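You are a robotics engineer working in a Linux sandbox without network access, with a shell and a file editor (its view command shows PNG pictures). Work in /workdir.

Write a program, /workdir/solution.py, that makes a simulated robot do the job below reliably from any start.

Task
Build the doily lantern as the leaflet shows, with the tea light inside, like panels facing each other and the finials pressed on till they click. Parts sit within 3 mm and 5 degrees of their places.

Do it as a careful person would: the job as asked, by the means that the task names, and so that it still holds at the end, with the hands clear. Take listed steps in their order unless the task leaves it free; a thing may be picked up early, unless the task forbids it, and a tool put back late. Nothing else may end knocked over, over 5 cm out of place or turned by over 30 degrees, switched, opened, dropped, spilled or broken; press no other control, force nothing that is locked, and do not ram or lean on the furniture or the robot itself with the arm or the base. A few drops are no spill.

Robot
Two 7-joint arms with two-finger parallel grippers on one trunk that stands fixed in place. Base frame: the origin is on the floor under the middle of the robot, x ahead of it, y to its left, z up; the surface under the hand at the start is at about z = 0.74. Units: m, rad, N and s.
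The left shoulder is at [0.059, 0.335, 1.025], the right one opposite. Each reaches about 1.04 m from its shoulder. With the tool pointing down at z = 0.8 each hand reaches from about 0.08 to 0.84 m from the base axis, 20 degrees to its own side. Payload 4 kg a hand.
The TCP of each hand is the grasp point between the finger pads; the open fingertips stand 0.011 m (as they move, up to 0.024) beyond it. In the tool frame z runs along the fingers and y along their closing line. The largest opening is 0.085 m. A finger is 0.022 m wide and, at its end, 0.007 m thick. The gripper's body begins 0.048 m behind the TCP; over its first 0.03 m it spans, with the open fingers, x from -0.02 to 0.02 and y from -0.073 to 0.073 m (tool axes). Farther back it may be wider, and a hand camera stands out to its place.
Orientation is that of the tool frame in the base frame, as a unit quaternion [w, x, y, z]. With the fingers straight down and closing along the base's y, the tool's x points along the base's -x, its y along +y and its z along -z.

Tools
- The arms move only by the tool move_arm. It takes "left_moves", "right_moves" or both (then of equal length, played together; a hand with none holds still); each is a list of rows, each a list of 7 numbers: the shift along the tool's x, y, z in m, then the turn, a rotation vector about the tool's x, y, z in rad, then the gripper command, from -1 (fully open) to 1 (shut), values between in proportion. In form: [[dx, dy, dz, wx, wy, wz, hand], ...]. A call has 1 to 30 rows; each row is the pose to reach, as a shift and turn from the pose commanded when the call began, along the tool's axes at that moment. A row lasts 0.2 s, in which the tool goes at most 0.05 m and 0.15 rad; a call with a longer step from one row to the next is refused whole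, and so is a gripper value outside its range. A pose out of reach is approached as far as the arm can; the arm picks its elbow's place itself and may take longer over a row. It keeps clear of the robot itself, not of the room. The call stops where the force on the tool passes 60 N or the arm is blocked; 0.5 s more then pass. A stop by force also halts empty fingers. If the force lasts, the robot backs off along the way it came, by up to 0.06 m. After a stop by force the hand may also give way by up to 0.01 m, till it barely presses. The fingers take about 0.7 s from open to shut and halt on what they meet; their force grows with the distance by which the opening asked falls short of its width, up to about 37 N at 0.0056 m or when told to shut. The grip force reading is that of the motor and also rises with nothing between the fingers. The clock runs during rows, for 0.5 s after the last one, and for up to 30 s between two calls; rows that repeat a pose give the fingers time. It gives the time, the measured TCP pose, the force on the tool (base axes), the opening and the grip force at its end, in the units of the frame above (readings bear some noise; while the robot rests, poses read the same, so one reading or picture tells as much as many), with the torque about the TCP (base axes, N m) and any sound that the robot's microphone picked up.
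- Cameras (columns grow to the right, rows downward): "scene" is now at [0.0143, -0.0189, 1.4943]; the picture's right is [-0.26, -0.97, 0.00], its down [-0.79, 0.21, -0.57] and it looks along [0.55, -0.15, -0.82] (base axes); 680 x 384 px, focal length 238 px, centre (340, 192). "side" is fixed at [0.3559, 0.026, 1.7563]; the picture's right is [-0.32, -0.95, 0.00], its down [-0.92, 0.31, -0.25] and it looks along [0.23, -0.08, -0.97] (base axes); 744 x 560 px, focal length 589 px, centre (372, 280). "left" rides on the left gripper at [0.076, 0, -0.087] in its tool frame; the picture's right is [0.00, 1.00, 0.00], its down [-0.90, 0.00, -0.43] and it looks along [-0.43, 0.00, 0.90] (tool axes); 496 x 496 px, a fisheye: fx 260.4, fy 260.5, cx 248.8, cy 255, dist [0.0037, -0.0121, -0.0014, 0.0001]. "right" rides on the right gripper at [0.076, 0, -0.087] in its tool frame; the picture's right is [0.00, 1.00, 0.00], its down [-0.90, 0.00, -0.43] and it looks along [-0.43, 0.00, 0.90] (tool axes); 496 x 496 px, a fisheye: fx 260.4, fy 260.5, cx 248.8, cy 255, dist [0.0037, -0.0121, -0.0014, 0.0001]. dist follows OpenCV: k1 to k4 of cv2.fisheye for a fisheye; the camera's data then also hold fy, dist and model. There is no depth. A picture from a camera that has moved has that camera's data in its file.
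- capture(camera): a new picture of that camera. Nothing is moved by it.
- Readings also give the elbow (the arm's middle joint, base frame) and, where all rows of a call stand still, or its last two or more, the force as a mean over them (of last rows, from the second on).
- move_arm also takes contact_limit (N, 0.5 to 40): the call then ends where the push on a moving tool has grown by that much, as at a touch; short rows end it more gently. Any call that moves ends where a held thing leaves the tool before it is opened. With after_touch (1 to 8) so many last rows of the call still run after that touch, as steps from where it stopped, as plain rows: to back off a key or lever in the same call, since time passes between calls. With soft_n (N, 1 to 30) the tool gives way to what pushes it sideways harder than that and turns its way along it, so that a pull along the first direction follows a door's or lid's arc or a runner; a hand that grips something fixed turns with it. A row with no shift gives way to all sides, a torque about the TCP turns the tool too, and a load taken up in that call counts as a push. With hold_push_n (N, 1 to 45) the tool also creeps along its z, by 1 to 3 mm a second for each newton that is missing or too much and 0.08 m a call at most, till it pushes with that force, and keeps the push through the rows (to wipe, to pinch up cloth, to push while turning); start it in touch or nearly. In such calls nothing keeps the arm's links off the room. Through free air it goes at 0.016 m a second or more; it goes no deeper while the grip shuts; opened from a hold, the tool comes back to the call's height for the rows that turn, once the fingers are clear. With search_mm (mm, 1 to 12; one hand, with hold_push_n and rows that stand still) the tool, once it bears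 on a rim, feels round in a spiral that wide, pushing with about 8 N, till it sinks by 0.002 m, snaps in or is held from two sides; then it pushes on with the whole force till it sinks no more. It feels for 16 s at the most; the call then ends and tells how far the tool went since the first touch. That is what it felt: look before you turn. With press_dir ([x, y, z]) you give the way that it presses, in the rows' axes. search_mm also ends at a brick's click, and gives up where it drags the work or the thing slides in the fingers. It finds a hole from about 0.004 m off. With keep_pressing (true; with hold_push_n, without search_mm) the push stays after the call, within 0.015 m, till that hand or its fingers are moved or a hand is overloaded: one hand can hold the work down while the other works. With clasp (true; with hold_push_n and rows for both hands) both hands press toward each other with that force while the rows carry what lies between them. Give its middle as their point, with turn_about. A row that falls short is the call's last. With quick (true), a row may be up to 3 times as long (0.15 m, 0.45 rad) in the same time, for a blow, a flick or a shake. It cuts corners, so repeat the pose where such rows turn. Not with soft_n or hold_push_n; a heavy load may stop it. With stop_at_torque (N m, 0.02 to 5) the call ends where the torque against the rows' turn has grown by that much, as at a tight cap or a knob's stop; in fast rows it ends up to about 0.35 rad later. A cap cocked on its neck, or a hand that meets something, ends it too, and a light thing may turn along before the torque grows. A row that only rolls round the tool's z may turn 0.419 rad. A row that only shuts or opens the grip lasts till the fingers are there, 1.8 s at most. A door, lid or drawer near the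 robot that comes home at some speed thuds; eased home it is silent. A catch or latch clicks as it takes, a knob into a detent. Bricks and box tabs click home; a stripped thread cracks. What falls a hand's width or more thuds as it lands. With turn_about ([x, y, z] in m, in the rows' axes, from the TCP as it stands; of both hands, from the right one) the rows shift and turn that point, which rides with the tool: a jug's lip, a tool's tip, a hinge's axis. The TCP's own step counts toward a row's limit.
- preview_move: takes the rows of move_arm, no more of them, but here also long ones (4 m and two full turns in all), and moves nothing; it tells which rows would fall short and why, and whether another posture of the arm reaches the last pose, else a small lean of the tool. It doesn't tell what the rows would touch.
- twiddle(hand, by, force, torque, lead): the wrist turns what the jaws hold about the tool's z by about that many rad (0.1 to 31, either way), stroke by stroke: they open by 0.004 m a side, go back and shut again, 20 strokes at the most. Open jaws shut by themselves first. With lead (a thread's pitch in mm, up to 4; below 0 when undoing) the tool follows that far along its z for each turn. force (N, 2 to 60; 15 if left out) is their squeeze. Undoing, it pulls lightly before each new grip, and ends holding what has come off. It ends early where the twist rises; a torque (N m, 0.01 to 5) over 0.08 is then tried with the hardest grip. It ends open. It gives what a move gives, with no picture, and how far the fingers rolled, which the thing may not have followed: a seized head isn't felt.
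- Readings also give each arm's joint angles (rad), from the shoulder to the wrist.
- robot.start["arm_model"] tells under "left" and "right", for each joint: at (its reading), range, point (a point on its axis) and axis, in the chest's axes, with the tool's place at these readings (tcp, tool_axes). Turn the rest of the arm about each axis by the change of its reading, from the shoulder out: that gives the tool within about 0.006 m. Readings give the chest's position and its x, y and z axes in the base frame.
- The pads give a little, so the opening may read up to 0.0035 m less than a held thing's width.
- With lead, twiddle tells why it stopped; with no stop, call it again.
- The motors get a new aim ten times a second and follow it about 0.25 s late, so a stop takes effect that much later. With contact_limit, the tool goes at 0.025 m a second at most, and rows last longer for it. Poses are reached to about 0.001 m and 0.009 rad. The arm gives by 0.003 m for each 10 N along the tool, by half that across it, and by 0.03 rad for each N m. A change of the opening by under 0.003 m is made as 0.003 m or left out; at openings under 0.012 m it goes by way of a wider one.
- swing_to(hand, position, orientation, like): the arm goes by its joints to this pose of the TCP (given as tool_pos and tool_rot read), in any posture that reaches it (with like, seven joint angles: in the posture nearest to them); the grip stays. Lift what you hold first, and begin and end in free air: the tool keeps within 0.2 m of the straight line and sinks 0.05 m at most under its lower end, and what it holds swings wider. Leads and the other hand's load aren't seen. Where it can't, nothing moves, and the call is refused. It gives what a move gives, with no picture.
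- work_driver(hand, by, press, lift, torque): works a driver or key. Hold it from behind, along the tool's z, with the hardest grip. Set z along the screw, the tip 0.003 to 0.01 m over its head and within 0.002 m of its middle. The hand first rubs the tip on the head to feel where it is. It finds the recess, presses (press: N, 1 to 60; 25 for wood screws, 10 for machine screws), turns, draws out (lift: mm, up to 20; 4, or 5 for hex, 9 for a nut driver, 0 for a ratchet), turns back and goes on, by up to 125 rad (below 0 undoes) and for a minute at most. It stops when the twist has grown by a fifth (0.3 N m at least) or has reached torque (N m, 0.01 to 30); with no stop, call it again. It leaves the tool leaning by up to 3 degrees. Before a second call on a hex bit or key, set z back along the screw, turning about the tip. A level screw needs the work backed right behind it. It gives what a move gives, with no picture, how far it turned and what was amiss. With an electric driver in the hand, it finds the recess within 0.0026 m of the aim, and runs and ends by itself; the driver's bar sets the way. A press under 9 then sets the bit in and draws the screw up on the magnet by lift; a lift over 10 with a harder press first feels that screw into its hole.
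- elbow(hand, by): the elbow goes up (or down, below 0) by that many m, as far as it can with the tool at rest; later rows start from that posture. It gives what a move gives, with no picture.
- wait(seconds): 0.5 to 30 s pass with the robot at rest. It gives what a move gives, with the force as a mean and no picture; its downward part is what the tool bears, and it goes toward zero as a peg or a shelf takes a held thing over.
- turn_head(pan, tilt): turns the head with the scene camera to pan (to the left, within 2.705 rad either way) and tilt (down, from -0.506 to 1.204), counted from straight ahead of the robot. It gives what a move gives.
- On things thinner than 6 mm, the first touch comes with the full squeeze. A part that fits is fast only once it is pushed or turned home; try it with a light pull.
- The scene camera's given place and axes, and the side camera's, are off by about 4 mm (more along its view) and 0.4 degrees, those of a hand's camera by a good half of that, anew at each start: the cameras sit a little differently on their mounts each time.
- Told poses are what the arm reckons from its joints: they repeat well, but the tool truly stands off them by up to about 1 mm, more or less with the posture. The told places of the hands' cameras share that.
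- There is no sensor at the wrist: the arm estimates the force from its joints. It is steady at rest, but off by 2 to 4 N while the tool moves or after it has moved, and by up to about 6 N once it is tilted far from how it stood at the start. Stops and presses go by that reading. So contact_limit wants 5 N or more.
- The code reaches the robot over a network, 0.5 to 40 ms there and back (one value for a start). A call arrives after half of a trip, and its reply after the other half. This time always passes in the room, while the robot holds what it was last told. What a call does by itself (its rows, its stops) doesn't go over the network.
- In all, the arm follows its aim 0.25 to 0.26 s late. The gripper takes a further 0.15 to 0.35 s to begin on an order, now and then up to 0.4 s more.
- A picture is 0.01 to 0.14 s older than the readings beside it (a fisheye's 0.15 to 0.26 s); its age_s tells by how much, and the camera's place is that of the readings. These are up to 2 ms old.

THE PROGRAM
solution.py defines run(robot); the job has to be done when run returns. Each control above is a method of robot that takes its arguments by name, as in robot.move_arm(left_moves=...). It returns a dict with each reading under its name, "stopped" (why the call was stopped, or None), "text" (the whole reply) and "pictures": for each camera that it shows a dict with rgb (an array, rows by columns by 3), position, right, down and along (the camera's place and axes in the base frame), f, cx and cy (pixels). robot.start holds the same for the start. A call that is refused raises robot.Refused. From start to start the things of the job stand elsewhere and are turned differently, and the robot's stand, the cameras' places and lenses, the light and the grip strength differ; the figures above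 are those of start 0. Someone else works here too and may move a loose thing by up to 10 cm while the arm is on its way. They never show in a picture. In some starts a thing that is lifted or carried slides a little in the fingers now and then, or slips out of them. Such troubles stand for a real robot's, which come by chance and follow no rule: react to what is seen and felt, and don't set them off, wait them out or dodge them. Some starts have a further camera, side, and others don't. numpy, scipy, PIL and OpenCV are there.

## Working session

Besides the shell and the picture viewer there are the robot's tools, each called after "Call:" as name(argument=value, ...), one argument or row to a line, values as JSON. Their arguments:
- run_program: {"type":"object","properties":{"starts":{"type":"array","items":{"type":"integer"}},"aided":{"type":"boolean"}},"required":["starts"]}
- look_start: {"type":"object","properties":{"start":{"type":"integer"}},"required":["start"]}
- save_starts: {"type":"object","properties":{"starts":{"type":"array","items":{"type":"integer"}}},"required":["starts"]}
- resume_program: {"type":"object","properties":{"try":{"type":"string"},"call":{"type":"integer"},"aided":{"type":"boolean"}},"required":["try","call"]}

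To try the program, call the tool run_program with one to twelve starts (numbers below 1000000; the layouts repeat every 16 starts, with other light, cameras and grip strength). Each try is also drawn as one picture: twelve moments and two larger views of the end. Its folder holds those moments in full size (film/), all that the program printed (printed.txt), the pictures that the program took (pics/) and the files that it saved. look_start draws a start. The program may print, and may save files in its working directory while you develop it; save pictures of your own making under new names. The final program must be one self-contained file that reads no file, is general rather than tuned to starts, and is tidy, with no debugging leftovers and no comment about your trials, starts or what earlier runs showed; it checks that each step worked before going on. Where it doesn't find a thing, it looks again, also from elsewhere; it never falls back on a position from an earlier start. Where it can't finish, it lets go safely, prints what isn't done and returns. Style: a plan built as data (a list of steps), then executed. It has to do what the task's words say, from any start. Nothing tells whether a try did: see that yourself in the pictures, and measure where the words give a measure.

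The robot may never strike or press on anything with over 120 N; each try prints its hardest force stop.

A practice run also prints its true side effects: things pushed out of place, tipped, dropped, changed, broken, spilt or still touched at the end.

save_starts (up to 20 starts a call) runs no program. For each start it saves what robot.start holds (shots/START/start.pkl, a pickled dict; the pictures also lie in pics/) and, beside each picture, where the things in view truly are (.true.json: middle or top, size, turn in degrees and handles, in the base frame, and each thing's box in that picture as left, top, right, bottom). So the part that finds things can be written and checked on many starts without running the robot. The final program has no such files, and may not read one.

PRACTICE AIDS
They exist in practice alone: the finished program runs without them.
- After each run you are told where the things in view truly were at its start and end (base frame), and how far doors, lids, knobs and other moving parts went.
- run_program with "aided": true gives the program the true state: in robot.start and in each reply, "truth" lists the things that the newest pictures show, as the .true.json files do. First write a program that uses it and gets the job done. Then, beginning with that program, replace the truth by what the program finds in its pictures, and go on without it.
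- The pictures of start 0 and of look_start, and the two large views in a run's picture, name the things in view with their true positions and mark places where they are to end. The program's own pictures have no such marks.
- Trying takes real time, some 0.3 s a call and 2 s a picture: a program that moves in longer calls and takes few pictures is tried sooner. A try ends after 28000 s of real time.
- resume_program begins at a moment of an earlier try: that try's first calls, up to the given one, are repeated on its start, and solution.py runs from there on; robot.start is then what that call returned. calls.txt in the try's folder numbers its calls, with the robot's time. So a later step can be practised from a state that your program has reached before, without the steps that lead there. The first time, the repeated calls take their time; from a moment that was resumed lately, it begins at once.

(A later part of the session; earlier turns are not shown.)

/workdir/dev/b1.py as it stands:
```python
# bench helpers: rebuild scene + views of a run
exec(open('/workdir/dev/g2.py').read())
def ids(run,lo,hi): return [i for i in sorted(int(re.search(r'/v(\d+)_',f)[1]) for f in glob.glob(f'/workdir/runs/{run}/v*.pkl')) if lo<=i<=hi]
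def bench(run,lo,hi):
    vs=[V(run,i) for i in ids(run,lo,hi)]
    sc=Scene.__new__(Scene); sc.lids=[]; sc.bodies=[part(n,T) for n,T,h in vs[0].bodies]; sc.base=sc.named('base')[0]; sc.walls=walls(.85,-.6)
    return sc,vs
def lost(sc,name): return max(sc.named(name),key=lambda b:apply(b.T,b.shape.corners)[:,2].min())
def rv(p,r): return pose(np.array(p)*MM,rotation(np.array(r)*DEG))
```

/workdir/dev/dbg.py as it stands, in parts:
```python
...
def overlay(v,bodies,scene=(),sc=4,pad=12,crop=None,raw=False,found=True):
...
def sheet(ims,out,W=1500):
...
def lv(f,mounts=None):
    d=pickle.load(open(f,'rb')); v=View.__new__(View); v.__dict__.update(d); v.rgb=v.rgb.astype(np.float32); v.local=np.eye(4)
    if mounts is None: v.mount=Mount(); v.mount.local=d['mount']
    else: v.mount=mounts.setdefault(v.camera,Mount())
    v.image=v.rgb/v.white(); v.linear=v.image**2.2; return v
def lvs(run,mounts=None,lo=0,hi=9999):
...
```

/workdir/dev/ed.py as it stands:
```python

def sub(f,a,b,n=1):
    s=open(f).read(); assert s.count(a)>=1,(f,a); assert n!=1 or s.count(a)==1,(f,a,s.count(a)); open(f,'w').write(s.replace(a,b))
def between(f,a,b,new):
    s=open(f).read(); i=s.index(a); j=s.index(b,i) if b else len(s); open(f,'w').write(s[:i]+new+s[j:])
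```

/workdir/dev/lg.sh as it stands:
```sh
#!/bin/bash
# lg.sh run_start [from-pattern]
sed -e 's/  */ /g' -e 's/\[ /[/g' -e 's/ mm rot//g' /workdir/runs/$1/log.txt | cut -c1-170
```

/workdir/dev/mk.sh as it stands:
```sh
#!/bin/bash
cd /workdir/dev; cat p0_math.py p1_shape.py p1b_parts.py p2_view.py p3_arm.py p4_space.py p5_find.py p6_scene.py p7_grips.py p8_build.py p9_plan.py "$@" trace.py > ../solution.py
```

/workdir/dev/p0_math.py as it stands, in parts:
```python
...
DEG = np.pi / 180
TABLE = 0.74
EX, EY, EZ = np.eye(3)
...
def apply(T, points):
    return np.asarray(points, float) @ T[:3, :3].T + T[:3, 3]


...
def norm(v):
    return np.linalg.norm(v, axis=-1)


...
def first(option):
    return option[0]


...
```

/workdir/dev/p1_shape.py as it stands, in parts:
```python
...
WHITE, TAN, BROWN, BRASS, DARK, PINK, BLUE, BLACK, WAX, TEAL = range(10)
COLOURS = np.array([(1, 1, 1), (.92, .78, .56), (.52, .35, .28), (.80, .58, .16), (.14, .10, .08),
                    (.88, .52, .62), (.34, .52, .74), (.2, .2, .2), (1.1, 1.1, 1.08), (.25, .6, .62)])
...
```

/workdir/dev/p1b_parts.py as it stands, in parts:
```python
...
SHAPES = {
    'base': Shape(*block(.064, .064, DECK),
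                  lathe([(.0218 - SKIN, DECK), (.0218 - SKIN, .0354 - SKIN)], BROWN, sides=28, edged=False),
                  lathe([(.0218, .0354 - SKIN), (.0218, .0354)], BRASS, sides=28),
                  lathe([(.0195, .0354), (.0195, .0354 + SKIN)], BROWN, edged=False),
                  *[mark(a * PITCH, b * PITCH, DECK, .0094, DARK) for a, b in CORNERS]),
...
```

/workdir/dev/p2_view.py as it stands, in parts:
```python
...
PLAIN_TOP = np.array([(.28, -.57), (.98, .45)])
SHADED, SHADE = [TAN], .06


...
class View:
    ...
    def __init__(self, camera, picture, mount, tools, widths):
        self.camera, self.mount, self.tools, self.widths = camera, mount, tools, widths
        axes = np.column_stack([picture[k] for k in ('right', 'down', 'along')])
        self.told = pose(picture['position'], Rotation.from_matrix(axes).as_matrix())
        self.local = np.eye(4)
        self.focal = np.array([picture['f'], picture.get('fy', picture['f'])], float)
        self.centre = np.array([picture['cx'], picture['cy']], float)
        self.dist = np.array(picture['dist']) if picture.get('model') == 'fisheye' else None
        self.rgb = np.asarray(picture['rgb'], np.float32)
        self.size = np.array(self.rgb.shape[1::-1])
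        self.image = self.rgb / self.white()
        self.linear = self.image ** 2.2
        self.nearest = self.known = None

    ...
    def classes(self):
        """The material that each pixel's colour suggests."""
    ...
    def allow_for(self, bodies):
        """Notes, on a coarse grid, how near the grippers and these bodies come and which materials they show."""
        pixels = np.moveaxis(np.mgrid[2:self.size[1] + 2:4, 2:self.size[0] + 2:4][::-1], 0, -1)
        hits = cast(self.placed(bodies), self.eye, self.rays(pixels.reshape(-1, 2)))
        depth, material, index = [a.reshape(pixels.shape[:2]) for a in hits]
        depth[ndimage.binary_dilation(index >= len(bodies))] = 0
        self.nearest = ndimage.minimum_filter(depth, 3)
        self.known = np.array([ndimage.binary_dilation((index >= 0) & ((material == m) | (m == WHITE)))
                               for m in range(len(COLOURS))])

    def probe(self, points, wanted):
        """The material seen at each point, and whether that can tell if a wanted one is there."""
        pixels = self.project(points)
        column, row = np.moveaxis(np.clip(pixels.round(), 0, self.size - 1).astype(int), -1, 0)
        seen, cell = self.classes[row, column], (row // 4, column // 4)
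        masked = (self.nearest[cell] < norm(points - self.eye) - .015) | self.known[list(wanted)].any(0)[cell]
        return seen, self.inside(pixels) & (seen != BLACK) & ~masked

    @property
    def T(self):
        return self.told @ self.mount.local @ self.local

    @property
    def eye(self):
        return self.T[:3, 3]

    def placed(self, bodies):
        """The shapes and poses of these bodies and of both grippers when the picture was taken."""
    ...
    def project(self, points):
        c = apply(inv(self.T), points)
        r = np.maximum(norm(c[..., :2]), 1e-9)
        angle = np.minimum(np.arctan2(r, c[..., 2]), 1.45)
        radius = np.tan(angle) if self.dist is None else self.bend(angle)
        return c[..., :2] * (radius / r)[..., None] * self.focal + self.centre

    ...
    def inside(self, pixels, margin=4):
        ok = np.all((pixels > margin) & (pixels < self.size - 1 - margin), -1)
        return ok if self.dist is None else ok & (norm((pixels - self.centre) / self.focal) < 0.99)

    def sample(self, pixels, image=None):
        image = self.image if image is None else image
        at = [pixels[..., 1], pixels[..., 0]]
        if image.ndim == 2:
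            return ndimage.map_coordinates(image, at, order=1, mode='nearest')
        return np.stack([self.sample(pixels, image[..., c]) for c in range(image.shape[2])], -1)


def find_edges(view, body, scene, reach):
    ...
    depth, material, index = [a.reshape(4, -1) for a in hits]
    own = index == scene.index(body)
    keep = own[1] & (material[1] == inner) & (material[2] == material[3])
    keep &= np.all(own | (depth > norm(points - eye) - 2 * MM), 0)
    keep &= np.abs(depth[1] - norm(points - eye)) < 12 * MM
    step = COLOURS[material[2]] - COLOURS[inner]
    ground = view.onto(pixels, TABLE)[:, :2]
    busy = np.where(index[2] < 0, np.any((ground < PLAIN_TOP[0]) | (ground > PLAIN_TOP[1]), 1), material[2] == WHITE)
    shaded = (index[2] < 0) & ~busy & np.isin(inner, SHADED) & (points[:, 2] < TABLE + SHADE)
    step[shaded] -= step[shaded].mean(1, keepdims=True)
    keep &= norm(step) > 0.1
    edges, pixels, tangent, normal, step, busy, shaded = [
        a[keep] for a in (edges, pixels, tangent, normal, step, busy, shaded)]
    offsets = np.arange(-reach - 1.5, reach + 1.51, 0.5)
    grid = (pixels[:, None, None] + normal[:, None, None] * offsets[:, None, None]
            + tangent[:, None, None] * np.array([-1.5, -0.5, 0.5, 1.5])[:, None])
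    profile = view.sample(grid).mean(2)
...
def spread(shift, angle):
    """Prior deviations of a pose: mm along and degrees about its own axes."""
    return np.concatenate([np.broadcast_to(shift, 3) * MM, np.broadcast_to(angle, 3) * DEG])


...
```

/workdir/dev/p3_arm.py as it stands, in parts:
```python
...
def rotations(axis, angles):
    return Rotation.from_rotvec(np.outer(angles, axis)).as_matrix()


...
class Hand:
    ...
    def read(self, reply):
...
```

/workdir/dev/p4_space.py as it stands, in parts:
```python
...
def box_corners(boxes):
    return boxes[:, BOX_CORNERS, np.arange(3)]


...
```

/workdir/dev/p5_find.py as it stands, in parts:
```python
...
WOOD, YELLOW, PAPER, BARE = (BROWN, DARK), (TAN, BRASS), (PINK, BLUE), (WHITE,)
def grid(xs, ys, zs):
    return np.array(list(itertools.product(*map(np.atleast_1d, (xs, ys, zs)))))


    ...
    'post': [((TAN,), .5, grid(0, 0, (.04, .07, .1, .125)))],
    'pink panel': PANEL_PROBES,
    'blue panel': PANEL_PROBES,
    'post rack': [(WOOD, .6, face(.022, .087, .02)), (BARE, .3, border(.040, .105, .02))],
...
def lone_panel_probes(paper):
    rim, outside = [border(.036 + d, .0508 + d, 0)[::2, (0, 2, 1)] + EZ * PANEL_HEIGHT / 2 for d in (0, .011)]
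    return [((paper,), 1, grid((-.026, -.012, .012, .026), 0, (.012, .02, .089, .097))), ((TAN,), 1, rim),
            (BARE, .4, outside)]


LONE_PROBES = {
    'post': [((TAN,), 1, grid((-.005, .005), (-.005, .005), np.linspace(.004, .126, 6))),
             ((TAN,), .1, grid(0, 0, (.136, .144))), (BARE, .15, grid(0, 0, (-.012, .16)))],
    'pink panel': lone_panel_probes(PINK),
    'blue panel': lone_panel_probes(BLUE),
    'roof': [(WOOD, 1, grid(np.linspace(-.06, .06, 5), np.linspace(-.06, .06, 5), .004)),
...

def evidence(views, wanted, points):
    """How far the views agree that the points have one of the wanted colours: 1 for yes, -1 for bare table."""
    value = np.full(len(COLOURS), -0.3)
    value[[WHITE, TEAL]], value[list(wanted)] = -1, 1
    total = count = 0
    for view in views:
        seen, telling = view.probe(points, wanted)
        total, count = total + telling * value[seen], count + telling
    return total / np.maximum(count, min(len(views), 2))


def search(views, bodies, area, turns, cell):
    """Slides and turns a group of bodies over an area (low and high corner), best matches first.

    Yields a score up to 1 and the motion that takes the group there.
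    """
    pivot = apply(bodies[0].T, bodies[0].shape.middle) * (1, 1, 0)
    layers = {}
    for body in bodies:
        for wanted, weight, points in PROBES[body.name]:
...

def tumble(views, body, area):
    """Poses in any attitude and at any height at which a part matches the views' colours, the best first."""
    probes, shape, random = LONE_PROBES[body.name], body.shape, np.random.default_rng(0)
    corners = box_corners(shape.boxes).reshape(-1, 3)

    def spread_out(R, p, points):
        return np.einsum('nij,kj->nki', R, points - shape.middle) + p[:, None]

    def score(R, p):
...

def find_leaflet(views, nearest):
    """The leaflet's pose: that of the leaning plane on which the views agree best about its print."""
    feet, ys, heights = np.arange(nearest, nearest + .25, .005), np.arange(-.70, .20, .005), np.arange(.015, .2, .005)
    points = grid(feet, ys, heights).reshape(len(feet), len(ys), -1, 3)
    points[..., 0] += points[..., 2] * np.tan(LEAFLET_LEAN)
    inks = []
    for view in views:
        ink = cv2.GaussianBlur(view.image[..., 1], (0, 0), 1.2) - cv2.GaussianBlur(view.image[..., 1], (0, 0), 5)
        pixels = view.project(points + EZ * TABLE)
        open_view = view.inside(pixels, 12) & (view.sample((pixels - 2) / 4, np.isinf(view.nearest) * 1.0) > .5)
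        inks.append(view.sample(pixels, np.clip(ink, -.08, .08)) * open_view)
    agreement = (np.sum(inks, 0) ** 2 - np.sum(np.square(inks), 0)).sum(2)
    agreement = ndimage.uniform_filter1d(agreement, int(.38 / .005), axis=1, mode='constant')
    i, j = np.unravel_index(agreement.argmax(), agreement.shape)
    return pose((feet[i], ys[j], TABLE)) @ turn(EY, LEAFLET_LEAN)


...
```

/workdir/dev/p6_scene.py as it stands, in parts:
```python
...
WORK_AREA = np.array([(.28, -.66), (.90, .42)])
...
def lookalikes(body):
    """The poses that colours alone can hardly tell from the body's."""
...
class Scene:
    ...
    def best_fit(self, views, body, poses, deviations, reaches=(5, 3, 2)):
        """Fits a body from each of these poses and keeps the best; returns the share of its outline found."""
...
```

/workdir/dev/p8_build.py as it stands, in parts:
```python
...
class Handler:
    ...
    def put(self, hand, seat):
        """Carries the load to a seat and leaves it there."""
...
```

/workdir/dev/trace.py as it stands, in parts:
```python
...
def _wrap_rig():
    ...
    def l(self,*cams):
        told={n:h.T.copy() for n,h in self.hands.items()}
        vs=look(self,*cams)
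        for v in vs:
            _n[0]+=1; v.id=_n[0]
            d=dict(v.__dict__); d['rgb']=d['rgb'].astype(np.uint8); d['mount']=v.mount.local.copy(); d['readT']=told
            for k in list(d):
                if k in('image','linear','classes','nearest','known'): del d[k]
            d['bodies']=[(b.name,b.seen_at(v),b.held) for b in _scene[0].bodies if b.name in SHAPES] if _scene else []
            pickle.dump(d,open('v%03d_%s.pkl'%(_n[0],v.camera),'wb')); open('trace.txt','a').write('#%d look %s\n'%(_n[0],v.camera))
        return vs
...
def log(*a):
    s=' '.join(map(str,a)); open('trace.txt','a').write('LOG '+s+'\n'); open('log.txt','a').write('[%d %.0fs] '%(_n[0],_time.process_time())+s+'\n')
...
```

View /tmp/a.png

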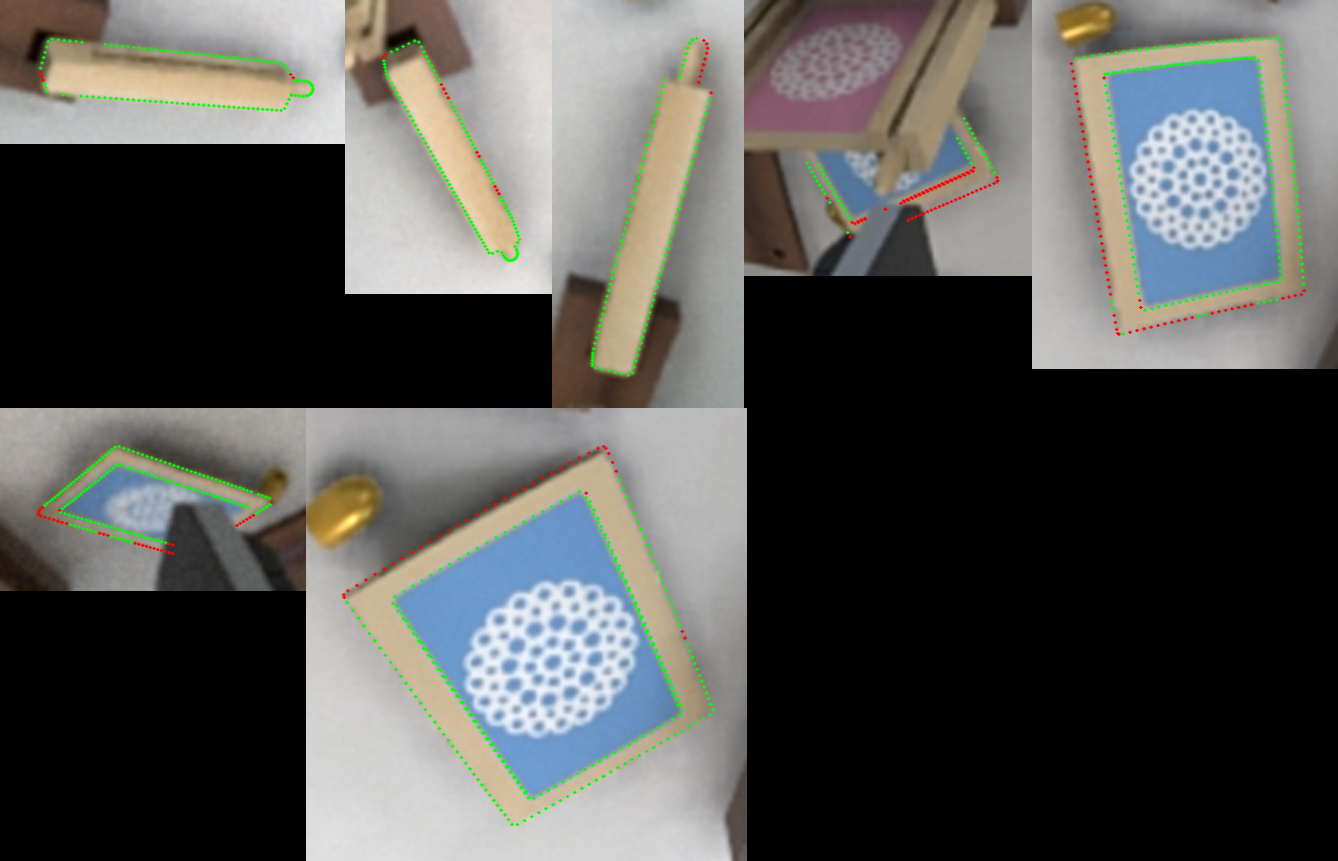

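```bash
cd /workdir/dev; export OMP_NUM_THREADS=1; cat > /tmp/e.py <<'E'
exec(open('ed.py').read())
sub('p2_view.py',"SHADED, SHADE = [TAN], .06\n","")
sub('p2_view.py',"np.isin(inner, SHADED) & (points[:, 2] < TABLE + SHADE)","(inner == TAN) & (points[:, 2] < TABLE + .06)")
sub('p2_view.py',"self.nearest = self.known = None","self.nearest, self.known, self.remote = None, None, {}")
between('p2_view.py',"        self.nearest = ndimage.minimum_filter","    @property\n    def T","""        self.nearest, self.remote = ndimage.minimum_filter(depth, 3), {}
        self.known = np.array([ndimage.binary_dilation((index >= 0) & ((material == m) | (m == WHITE)))
                               for m in range(len(COLOURS))])

    def probe(self, points, wanted):
        \"\"\"For each point the material seen, the pixels from there to a wanted one, and whether that tells anything.\"\"\"
        known = self.known[list(wanted)].any(0)
        if wanted not in self.remote:
            explained = known.repeat(4, 0).repeat(4, 1)[:self.size[1], :self.size[0]]
            self.remote[wanted] = ndimage.distance_transform_edt(explained | ~np.isin(self.classes, wanted)).astype('f2')
        pixels = self.project(points)
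        column, row = np.moveaxis(np.clip(pixels.round(), 0, self.size - 1).astype(int), -1, 0)
        seen, cell = self.classes[row, column], (row // 4, column // 4)
        masked = (self.nearest[cell] < norm(points - self.eye) - .015) | known[cell]
        return seen, self.remote[wanted][row, column], self.inside(pixels) & (seen != BLACK) & ~masked

""")
between('p5_find.py',"def evidence(","def search(","""def evidence(views, wanted, points, slack=0.5):
    \"\"\"How far the views agree that the points have a wanted colour, within slack pixels: 1 for yes, -1 for bare table.\"\"\"
    value = np.full(len(COLOURS), -0.3)
    value[[WHITE, TEAL]], value[list(wanted)] = -1, 1
    total = count = 0
    for view in views:
        seen, distance, telling = view.probe(points, wanted)
        total, count = total + telling * np.maximum(value[seen], 1 - distance / slack), count + telling
    return total / np.maximum(count, min(len(views), 2))


""")
between('p5_find.py',"def tumble(","def find_leaflet(","""def resemblance(views, name, poses, slack):
    \"\"\"How well the views' colours match a part at each of the poses; up to 1.\"\"\"
    probes = LONE_PROBES[name]
    place = lambda points: points @ np.swapaxes(poses[:, :3, :3], 1, 2) + poses[:, None, :3, 3]
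    scores = [evidence(views, wanted, place(points), slack).mean(1) for wanted, _, points in probes]
    sunk = TABLE - place(box_corners(SHAPES[name].boxes).reshape(-1, 3))[..., 2].min(1)
    return np.average(scores, 0, [weight for _, weight, _ in probes]) - 20 * np.maximum(sunk - .003, 0)


def tumble(views, body, area, count=9000, keep=50, brood=20):
    \"\"\"Poses in any attitude and at any height at which a part matches the views' colours, the best first.\"\"\"
    middle, random = body.shape.middle, np.random.default_rng(SEED)
    wanted, _, points = LONE_PROBES[body.name][0]
    cells = grid(*[np.arange(*span, .006) for span in (*np.transpose(area), (TABLE + .003, TABLE + .19))])
    seen = evidence(views, wanted, cells, 6)
    cells = cells[seen >= seen.max() - .3]
    poses = np.tile(np.eye(4), (count, 1, 1))
    square = Rotation.create_group('O').as_matrix()
    poses[:, :3, :3] = rotations(EZ, random.uniform(0, np.pi / 2, count)) @ random.choice(square, count)
    poses[::2, :3, :3] = Rotation.random(count // 2, SEED).as_matrix()
    poses[:, :3, 3] = random.choice(cells, count) - np.einsum('nij,nj->ni', poses[:, :3, :3], random.choice(points, count))
    poses = poses[np.argsort(-resemblance(views, body.name, poses, 10))[:keep]]
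    for size in np.geomspace(1, .08, 20):
        steps = random.normal(size=(2, keep * brood, 3)) * np.tile(np.linspace(0, size, brood), keep)[:, None]
        moves = np.tile(np.eye(4), (keep * brood, 1, 1))
        moves[:, :3, :3] = Rotation.from_rotvec(steps[0] * 15 * DEG).as_matrix()
        moves[:, :3, 3] = middle + steps[1] * .12 * body.shape.radius - moves[:, :3, :3] @ middle
        poses = np.repeat(poses, brood, 0) @ moves
        scores = resemblance(views, body.name, poses, 1 + 9 * size)
        best = scores.reshape(keep, brood).argmax(1) + brood * np.arange(keep)
        poses, scores = poses[best], scores[best]
    found = []
    for T in poses[np.argsort(-scores)]:
        if all(norm(apply(T, middle) - apply(other, middle)) > .012 for other in found):
            found.append(T)
    return found


SEED = 0
""")
E
python /tmp/e.py; sed -i "s/v.image=v.rgb\/v.white(); v.linear/v.remote={}; v.image=v.rgb\/v.white(); v.linear/" dbg.py; sed -i "s/'nearest','known')/'nearest','known','remote')/" trace.py
grep -h "truly, at the end" -r /workdir/runs/013_start7/*.txt | head -2; ls /workdir/runs/013_start7 | grep -v pkl
cat > /tmp/x.py <<'E'
exec(open('/workdir/dev/b1.py').read())
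CASES=[('019_start20',82,91,'post'),('019_start21',275,288,'blue panel'),('019_start23',222,233,'pink panel'),('013_start7',300,312,'blue panel'),('013_start6',938,968,'post')]
ims=[]
for run,lo,hi,n in CASES:
    sc,vs=bench(run,lo,hi); b=lost(sc,n); vs=vs[:4]; print(run,len(vs),b.middle)
    for v in vs: v.allow_for([o for o in sc.bodies if o is not b])
    for SEED in range(3):
        t=time.time(); F=tumble(vs,b,np.clip(b.middle[:2]+np.array([[-.22],[.22]]),*WORK_AREA))[:4]
        print('  %.1fs'%(time.time()-t),[(apply(T,b.shape.middle).round(3).tolist(),resemblance(vs,n,T[None],2)[0].round(2)) for T in F])
    b.put(F[0]); print('   ',sc.best_fit(vs,b,lookalikes(b),spread(4,6),(6,4,2.5,2)),b.middle,resemblance(vs,n,b.T[None],2))
    ims+=[overlay(v,[b],sc.bodies,sc=2) for v in vs]
sheet(ims,'/tmp/a.png')
E
python /tmp/x.py
```

```text
calls.txt
film
film.png
log.txt
pics
printed.txt
solution.py
trace.txt
019_start20 3 [0.6953 0.2717 0.8755]
  0.5s [([0.689, 0.342, 0.763], np.float64(0.94)), ([0.686, 0.332, 0.77], np.float64(0.92)), ([0.683, 0.328, 0.781], np.float64(0.86)), ([0.682, 0.354, 0.779], np.float64(0.82))]
  0.5s [([0.688, 0.346, 0.76], np.float64(0.94)), ([0.683, 0.333, 0.775], np.float64(0.92)), ([0.689, 0.335, 0.764], np.float64(0.92)), ([0.683, 0.352, 0.774], np.float64(0.88))]
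  0.5s [([0.686, 0.345, 0.77], np.float64(0.94)), ([0.69, 0.347, 0.754], np.float64(0.94)), ([0.691, 0.335, 0.764], np.float64(0.92)), ([0.683, 0.333, 0.774], np.float64(0.91))]
    0.9234885305891173 [0.6884 0.3446 0.7601] [0.94]
019_start21 3 [0.5215 0.0811 0.9312]
  0.7s [([0.569, -0.087, 0.757], np.float64(0.86)), ([0.567, -0.083, 0.769], np.float64(0.66)), ([0.565, -0.077, 0.799], np.float64(0.51)), ([0.555, -0.069, 0.793], np.float64(0.45))]
  0.6s [([0.566, -0.087, 0.754], np.float64(0.86)), ([0.57, -0.088, 0.775], np.float64(0.54)), ([0.583, -0.082, 0.78], np.float64(0.52)), ([0.561, -0.078, 0.794], np.float64(0.49))]
  0.6s [([0.567, -0.087, 0.754], np.float64(0.86)), ([0.567, -0.084, 0.769], np.float64(0.72)), ([0.563, -0.067, 0.799], np.float64(0.44))]
    0.8217523358734179 [ 0.5673 -0.0864  0.7533] [0.7886]
019_start23 3 [ 0.5608 -0.0189  0.9706]
  0.7s [([0.665, -0.108, 0.849], np.float64(0.25)), ([0.654, -0.143, 0.911], np.float64(0.22)), ([0.679, -0.14, 0.899], np.float64(0.21)), ([0.644, -0.134, 0.917], np.float64(0.2))]
  0.6s [([0.778, -0.277, 0.817], np.float64(0.25)), ([0.659, -0.099, 0.844], np.float64(0.26)), ([0.678, -0.144, 0.904], np.float64(0.22)), ([0.669, -0.109, 0.841], np.float64(0.2))]
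  0.6s [([0.655, -0.1, 0.844], np.float64(0.26)), ([0.666, -0.105, 0.838], np.float64(0.24)), ([0.654, -0.09, 0.832], np.float64(0.21)), ([0.68, -0.14, 0.896], np.float64(0.17))]
    0.21020657675487206 [ 0.6528 -0.0986  0.8463] [0.1861]
013_start7 3 [0.5613 0.0731 0.9097]
  0.7s [([0.415, 0.084, 0.742], np.float64(1.0)), ([0.416, 0.085, 0.792], np.float64(0.55)), ([0.403, 0.086, 0.784], np.float64(0.5)), ([0.434, 0.084, 0.792], np.float64(0.37))]
  0.6s [([0.414, 0.086, 0.745], np.float64(1.0)), ([0.414, 0.082, 0.78], np.float64(0.44))]
  0.6s [([0.415, 0.086, 0.743], np.float64(1.0)), ([0.419, 0.081, 0.755], np.float64(0.74)), ([0.435, 0.08, 0.793], np.float64(0.36))]
    0.9164904637973561 [0.4155 0.0842 0.7426] [1.]
013_start6 4 [ 0.3271 -0.3902  1.0411]
  0.6s [([0.395, -0.284, 0.757], np.float64(1.0))]
  0.5s [([0.395, -0.28, 0.752], np.float64(1.0)), ([0.393, -0.287, 0.763], np.float64(0.96))]
  0.5s [([0.395, -0.279, 0.751], np.float64(1.0)), ([0.391, -0.289, 0.76], np.float64(0.97))]
    0.700891620649885 [ 0.3968 -0.2778  0.7483] [0.9667]
```

View /tmp/a.png

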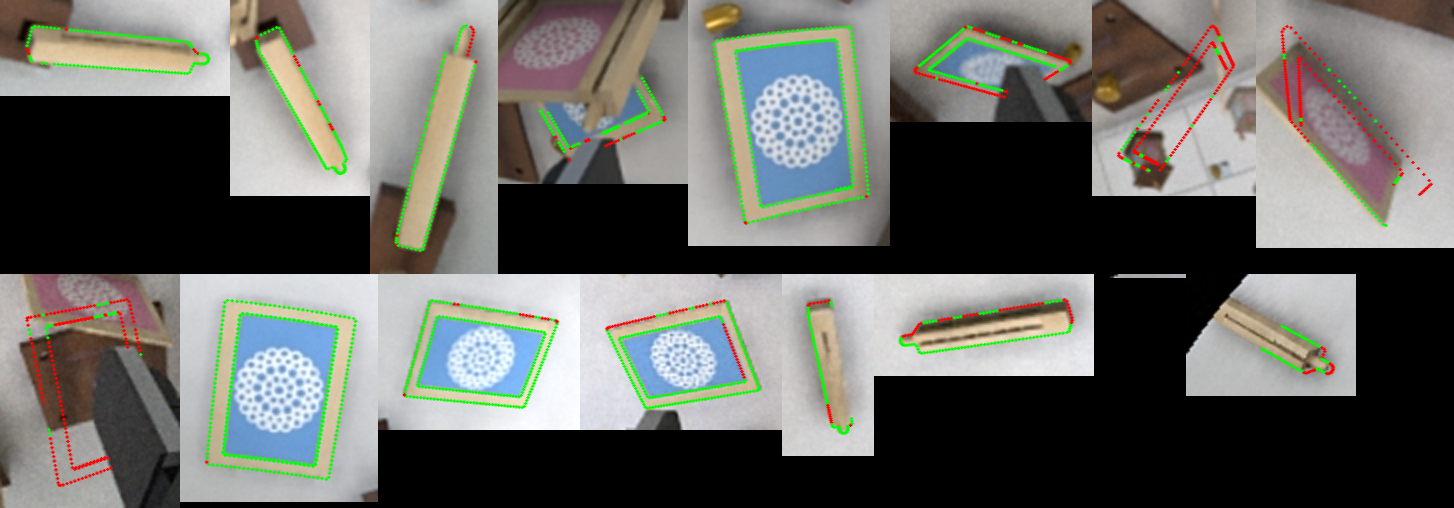

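```bash
cd /workdir/dev; export OMP_NUM_THREADS=1; cat >> b1.py <<'E'
PAL=np.array([(255,255,255),(150,200,240),(40,70,130),(0,200,255),(30,30,60),(200,100,255),(255,120,0),(0,0,0),(0,255,0),(160,160,0)],np.uint8)
def cls(v): return PAL[v.classes]
def rawim(v): return np.clip(v.image[...,::-1]*200,0,255).astype(np.uint8)
E
cat > /tmp/x2.py <<'E'
exec(open('/workdir/dev/b1.py').read())
sc,vs=bench('019_start23',222,233)
sheet([rawim(v) for v in vs]+[cls(v) for v in vs],'/tmp/a.png')
P=np.array([.668,-.074,.781]); d=np.array([np.cos(-34*DEG),np.sin(-34*DEG),0])
for v in vs:
    for q in (P+d*.04,P-d*.04,P+d*.04+EZ*.02, P+EZ*.037,np.array([.668,-.15,.747])):
        c=v.sample(v.project(q[None]))[0]+.03; r,g,b=c; print(c.round(2),np.round([np.log(g/r),np.log(b/g),np.arctan2(np.log(b/g),np.log(g/r))/DEG],2))
E
python /tmp/x2.py
```

```text
[0.95 0.89 0.78] [  -0.07   -0.13 -118.4 ]
[0.88 0.8  0.7 ] [  -0.1    -0.12 -128.51]
[0.96 0.9  0.83] [  -0.06   -0.08 -125.52]
[0.99 0.92 0.82] [  -0.07   -0.12 -122.76]
[0.48 0.36 0.28] [  -0.29   -0.26 -138.4 ]
[0.7  0.47 0.55] [ -0.41   0.17 157.66]
[0.74 0.51 0.61] [ -0.37   0.17 154.85]
[0.69 0.48 0.55] [ -0.36   0.13 160.4 ]
[0.97 0.89 0.74] [  -0.09   -0.18 -115.61]
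[0.51 0.39 0.32] [  -0.29   -0.17 -149.07]
[0.75 0.53 0.59] [ -0.35   0.11 162.16]
[0.75 0.51 0.58] [ -0.4    0.14 160.21]
[0.76 0.51 0.59] [ -0.4    0.15 159.3 ]
[0.73 0.66 0.52] [  -0.1    -0.24 -111.67]
[0.51 0.38 0.25] [  -0.29   -0.42 -124.65]
```

View /tmp/a.png

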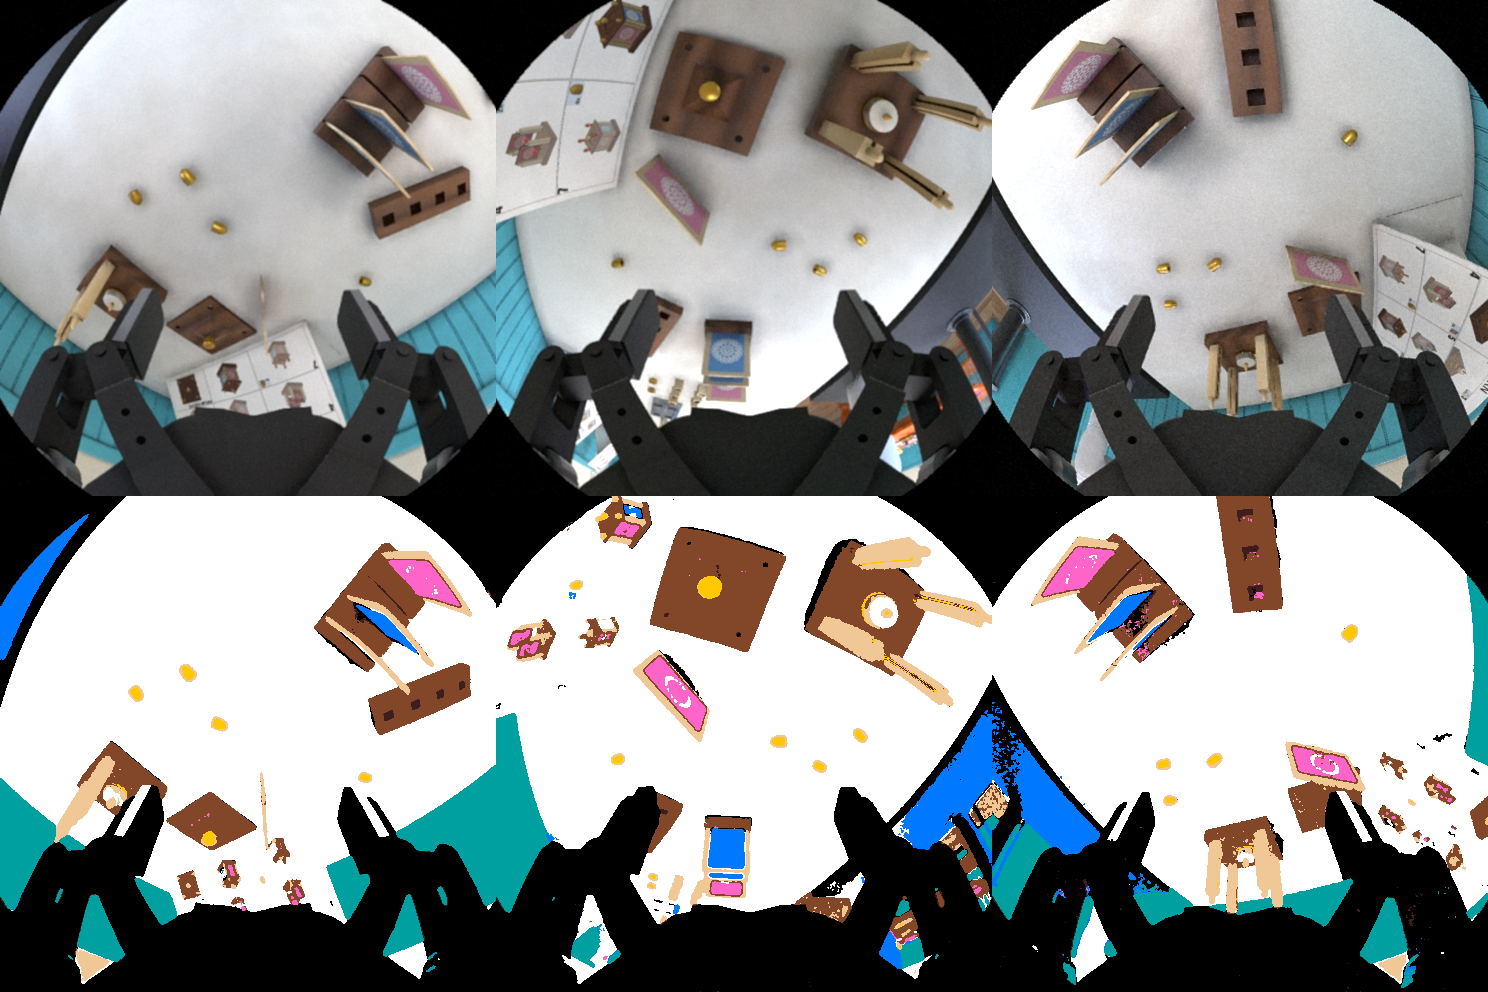

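```bash
cd /workdir/dev; export OMP_NUM_THREADS=1; cat > /tmp/e.py <<'E'
exec(open('ed.py').read())
sub('p5_find.py',"""    seen = evidence(views, wanted, cells, 6)
    cells = cells[seen >= seen.max() - .3]
""","""    odds = np.maximum(evidence(views, wanted, cells, 8), 1e-3) ** 3
    cells = random.choice(cells, count, p=odds / odds.sum())
""")
sub('p5_find.py',"poses[:, :3, 3] = random.choice(cells, count) - ","poses[:, :3, 3] = cells - ")
between('p5_find.py',"    return [((paper,), 1, grid((-.026","\n\nLONE_PROBES","""    window = grid((-.026, -.012, .012, .026), 0, (.012, .02, .089, .097))
    return [((paper,), .6, window), ((paper, TAN), .6, window), ((TAN,), 1, rim), (BARE, .3, outside)]
""")
E
python /tmp/e.py; sed -i 's/\[0\].round(2)) for/[0].round(2).item()) for/' /tmp/x.py; python /tmp/x.py
```

```text
019_start20 3 [0.6953 0.2717 0.8755]
  0.5s [([0.69, 0.341, 0.764], 0.94), ([0.684, 0.348, 0.773], 0.94), ([0.683, 0.334, 0.776], 0.92), ([0.694, 0.332, 0.757], 0.9)]
  0.5s [([0.69, 0.342, 0.759], 0.94), ([0.685, 0.346, 0.769], 0.94), ([0.685, 0.33, 0.777], 0.91), ([0.681, 0.339, 0.789], 0.72)]
  0.5s [([0.686, 0.342, 0.765], 0.94), ([0.688, 0.331, 0.771], 0.92), ([0.693, 0.335, 0.758], 0.91), ([0.682, 0.324, 0.791], 0.8)]
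    0.922922371247547 [0.6884 0.3446 0.76  ] [0.94]
019_start21 3 [0.5215 0.0811 0.9312]
  0.9s [([0.569, -0.086, 0.757], 0.86), ([0.577, -0.081, 0.799], 0.58), ([0.594, -0.086, 0.8], 0.47), ([0.555, -0.068, 0.796], 0.45)]
  0.8s [([0.566, -0.087, 0.754], 0.86), ([0.571, -0.086, 0.778], 0.57), ([0.589, -0.075, 0.811], 0.5), ([0.585, -0.08, 0.781], 0.5)]
  0.8s [([0.567, -0.087, 0.757], 0.86), ([0.575, -0.093, 0.748], 0.66), ([0.566, -0.085, 0.772], 0.63), ([0.571, -0.089, 0.79], 0.55)]
    0.8250557523277705 [ 0.5673 -0.0864  0.7535] [0.7912]
019_start23 3 [ 0.5608 -0.0189  0.9706]
  0.8s [([0.668, -0.075, 0.779], 0.83), ([0.655, -0.066, 0.792], 0.43), ([0.67, -0.076, 0.792], 0.38), ([0.682, -0.084, 0.781], 0.39)]
  0.8s [([0.665, -0.074, 0.779], 0.84), ([0.667, -0.072, 0.793], 0.66), ([0.679, -0.083, 0.792], 0.4), ([0.653, -0.064, 0.795], 0.4)]
  0.8s [([0.67, -0.076, 0.778], 0.84), ([0.667, -0.073, 0.79], 0.68), ([0.654, -0.066, 0.792], 0.44), ([0.666, -0.101, 0.84], 0.32)]
    0.4727044103531472 [ 0.6678 -0.0732  0.7789] [0.6447]
013_start7 3 [0.5613 0.0731 0.9097]
  0.8s [([0.417, 0.085, 0.745], 1.0), ([0.42, 0.082, 0.758], 0.77), ([0.421, 0.081, 0.79], 0.46), ([0.425, 0.074, 0.744], 0.33)]
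  0.8s [([0.418, 0.082, 0.742], 1.0), ([0.421, 0.084, 0.758], 0.77), ([0.442, 0.081, 0.785], 0.6), ([0.402, 0.085, 0.799], 0.57)]
  0.7s [([0.418, 0.084, 0.748], 1.0), ([0.428, 0.082, 0.772], 0.58), ([0.443, 0.083, 0.787], 0.5), ([0.426, 0.085, 0.785], 0.5)]
    0.9157108174466219 [0.4155 0.0842 0.7426] [1.]
013_start6 4 [ 0.3271 -0.3902  1.0411]
  0.6s [([0.394, -0.282, 0.755], 1.0), ([0.386, -0.292, 0.759], 0.94)]
  0.5s [([0.394, -0.279, 0.751], 1.0), ([0.39, -0.288, 0.76], 0.98)]
  0.5s [([0.397, -0.279, 0.752], 1.0), ([0.391, -0.289, 0.761], 0.98)]
    0.7019433527651425 [ 0.397  -0.2777  0.7483] [0.9667]
```

```bash
cd /workdir; grep -h "placed post" runs/019_start*/log.txt | sed 's/.*rot \[.*\] (/(/; s/np.float64//' | tr '\n' ' ' | sed 's/\([0-9]\.[0-9][0-9]\)[0-9]*/\1/g'; echo; for s in 19 22; do dev/lg.sh 019_start$s | grep -B8 -A12 -m1 "does not sit"; done; dev/lg.sh 019_start22 | sed -n '/521 /,/^\[65/p' | grep -v choose | head -70
```

```text
(0, (1.0)) (0, (1.0)) (0, (1.0)) (0, (0.0)) (0, (1.0)) (0, (1.0)) (0, (1.0)) (0, (0.0)) (0, (0.0)) (0, (1.0)) (0, (1.0)) (0, (1.0)) (0, (1.0)) (0, (1.0)) (0, (1.0)) (0, (1.0)) (0, (1.0)) (0, (1.0)) (0, (1.0)) (0, (0.0)) (0, (0.0)) (0, (0.0)) (0, (1.0)) (0, (1.0)) (0, (1.0)) (0, (1.0)) (0, (1.0)) (0, (0.79)) 
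[284 38s] rack standing 0.96 hanging 0.62 risen 18.8 [0.17 -0.48 0.29] [0.03 -0.01 -0.05]
[295 40s] slips 0.96 0.97 [0.19 0.12 -0.05] [0.04 -0.11 0.01]
[295 40s] measure pink panel 0.96 [-0.37 0.24 0.42] [-0.09 0.2 -0.04] | 0.85 [-0.48 -0.96 0.34] [-0.04 0.06 -0.02]
[299 40s] measure pink panel 0.95 [-0.02 0.05 0.06] [0.01 0.03 -0.01] | 0.86 [-0.08 0.35 0.52] [0. 0.06 0.04]
[302 40s] settle 3 [-0.2 0.1 -0.7]
[303 40s] peck pink panel 0 [-0.48 0.12 103.96] [-0.27 0.06 0.15] [1. 0.3 2.7]
[304 40s] lowered pink panel 0 [-0.41 -0.29 0.06] [-0.27 0.06 0.07] [1. 0.5 4.8]
[308 41s] placed pink panel 0.54 [-0. 0.12 -0.95] [-0.19 -0.12 -0.33] 
[308 41s] TROUBLE the pink panel does not sit in its place
[320 42s] match 0.29 panel rack [511.68 165.69 746.22] [0.07 -0. -13.19]
[320 42s] match 0.89 base [379.36 -150.25 768.96] [-0.13 -0.17 -89.61]
[320 42s] match 0.21 None [380.68 -167.12 873.82] [-127.04 126.56 1.99]
[320 42s] match -0.06 None [426.24 -173.75 754.21] [9.76 -39.57 -75.64]
[320 42s] match -0.07 None [396.26 -157.55 739.99] [-0. 0. -79.52]
[320 43s] match -0.04 None [361.48 -188.54 766.45] [-32.7 36.33 60.68]
[320 43s] refound pink panel [379.36 -150.25 768.96] [-0.13 -0.17 -89.61] 0.89
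[320 43s] == slide in a blue panel
[320 43s] choose blue panel ('right', 2) 0.39
[324 43s] confirm blue panel 0.99 0.95 [0.71 0.95 -0.31] [0.08 -0.02 -0.3 ]
[330 43s] rack standing 0.88 hanging 0.45 risen 5.9 [-0.3 -0.03 -0.14] [0.03 0.01 0.06]
[337 45s] slips 0.98 0.98 [-0.05 0.03 -0.01] [0.02 0.05 -0.01]
[262 40s] rack standing 0.91 hanging 0.51 risen 20.0 [0.04 -0.03 0.07] [-0.01 -0.01 -0.09]
[270 42s] slips 0.94 0.94 [-0.06 -0. -0.02] [-0. 0.05 0.03]
[270 42s] measure pink panel 0.94 [-1.43 -0.04 0.74] [0.02 -0.12 0.22] | 0.79 [-0.41 0.68 -0.09] [-0.01 0.03 -0.06]
[274 42s] measure pink panel 0.96 [0.17 0.08 -0.05] [0.03 0. -0.11] | 0.81 [-0.12 -0.4 -0.21] [-0.01 0.03 -0. ]
[281 42s] settle 7 [0.2 0.4 0. ]
[282 42s] peck pink panel 0 [-0.65 0.68 104.54] [0.29 -0.16 -0.22] [-1.5 -0.2 0.5]
[283 42s] lowered pink panel 0 [0.05 0.26 0.84] [0.29 -0.16 -0.22] [-1.5 -0.1 6.3]
[287 43s] placed pink panel 0.52 [0. 0.09 -0.45] [-0.14 -0.03 -0.14] 
[287 43s] TROUBLE the pink panel does not sit in its place
[298 44s] match 0.20 panel rack [572.64 77.99 745.75] [0. 0.39 177.43]
[298 44s] match 0.81 base [364.73 15.66 768.08] [-0.14 -0.29 -90.07]
[298 44s] match 0.16 None [365.68 -0.52 873.63] [-126.76 127.31 0.9 ]
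[298 44s] match -0.01 None [390.74 -27.54 764.17] [-12.37 -35.11 -69.36]
[298 44s] match 0.02 None [365.74 7.3 773.1 ] [-11.78 -10.02 -87.37]
[298 44s] refound pink panel [364.73 15.66 768.08] [-0.14 -0.29 -90.07] 0.81
[298 44s] == slide in a blue panel
[298 45s] choose blue panel ('left', 2) 0.29
[302 45s] confirm blue panel 0.81 0.86 [-0.13 -0.56 -0.03] [0.08 -0.1 -0.29]
[308 45s] rack standing 0.82 hanging 0.43 risen 7.3 [0.26 -0.4 0.09] [0.04 -0.04 0.13]
[316 47s] slips 0.95 0.94 [-0.11 0.02 -0.04] [-0.01 0.09 0.01]
[316 47s] measure blue panel 0.95 [0.41 -0.06 -0.07] [0.05 -0.1 0.01] | 0.78 [0.33 -0.47 0.07] [-0.04 0.02 0.01]
[521 68s] TROUBLE the finial slipped out of the fingers
[528 68s] match 0.48 base [364.7 61.29 884.41] [0.09 0.03 -89.92]
[528 68s] match 0.91 None [650.38 -245.05 747.97] [33.24 85.47 -33.24]
[528 68s] match 0.66 None [656.91 -251.12 739.99] [0. 0. -5.91]
[528 69s] match 0.89 None [651.19 -244.72 749.7 ] [37.65 85.42 -37.31]
[528 69s] match 0.93 None [651.14 -244.81 748.01] [36.31 84.58 -36.31]
[528 69s] refound finial [651.14 -244.81 748.01] [36.31 84.58 -36.31] 0.93
[531 69s] confirm finial 0.80 0.78 [0.04 -0.46 -0.24] [-5.3 -0. -0. ]
[572 71s] TROUBLE the right arm found no free way
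[580 72s] confirm finial 0.71 0.76 [-0.03 -0.81 -0.69] [-2.79 0. 0. ]
[583 73s] confirm finial 0.80 0.82 [-0.04 0.28 -0.73] [-0.1 0. 0. ]
[588 73s] TROUBLE the finial slipped out of the fingers
[598 73s] match 0.97 None [654.01 -237.35 747.82] [32.83 85.59 -32.83]
[598 73s] match 0.50 None [659.34 -242.74 740.01] [-0. 0. -5.88]
[598 74s] match 0.91 None [654.53 -237.09 747.74] [36.8 86.34 -34.2 ]
[598 74s] match 0.96 None [654.29 -237.11 747.82] [34.49 85.13 -34.49]
[598 74s] refound finial [654.01 -237.35 747.82] [32.83 85.59 -32.83] 0.97
[601 74s] confirm finial 0.98 0.98 [0.05 -0.13 0.09] [0.69 0. -0. ]
[608 75s] TROUBLE the finial slipped out of the fingers
[618 75s] match 0.10 base [364.62 61.23 884.39] [0.1 0.03 -89.92]
[618 75s] match 0.80 None [492.57 -127.89 747.85] [37.51 84.22 -37.51]
[618 75s] match 0.66 None [500.03 -134.57 740.04] [-0. 0. -5.98]
[618 76s] match 0.81 None [492.09 -126.91 745.88] [39.13 85.32 -37.76]
[618 76s] match 0.83 None [493.3 -128.15 747.9 ] [37.18 84.32 -37.18]
[618 76s] refound finial [493.3 -128.15 747.9 ] [37.18 84.32 -37.18] 0.83
[621 78s] confirm finial 0.91 0.90 [0.04 -1.34 -1.05] [-5.87 -0. 0. ]
[634 79s] slips 0.55 0.66 [-0.5 -0.12 2.72] [0.06 9.31 -0.02]
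[634 79s] measure finial 0.55 [-0.91 -0.17 -1.64] [0.06 0.68 -0. ] | 0.72 [-0.4 0.9 1.94] [-0.03 0.01 -0.05]
[638 80s] measure finial 0.42 [0.04 0. 0.24] [-0.02 0.43 0. ] | 0.74 [-0.45 0.34 0.29] [0. 0.04 -0.12]
[640 80s] settle 2 [-0. -0.2 0.3]
[641 80s] peck finial 0 [0.24 -0.03 6.86] [0.08 0.09 0.04] [-1.2 0.3 1.5]
[642 80s] lowered finial 0 [0.27 0.51 2.27] [0.4 0.1 -0.07] [-1.4 0.4 2.7]
[646 80s] placed finial 0.54 [0.32 0.63 2.01] [-0.35 -0.21 0.04] 
[653 80s] touch [-0.22 0.05 -0.36] [-0.14 0.16 -0.06] [-2. 0.4 1.8]
```

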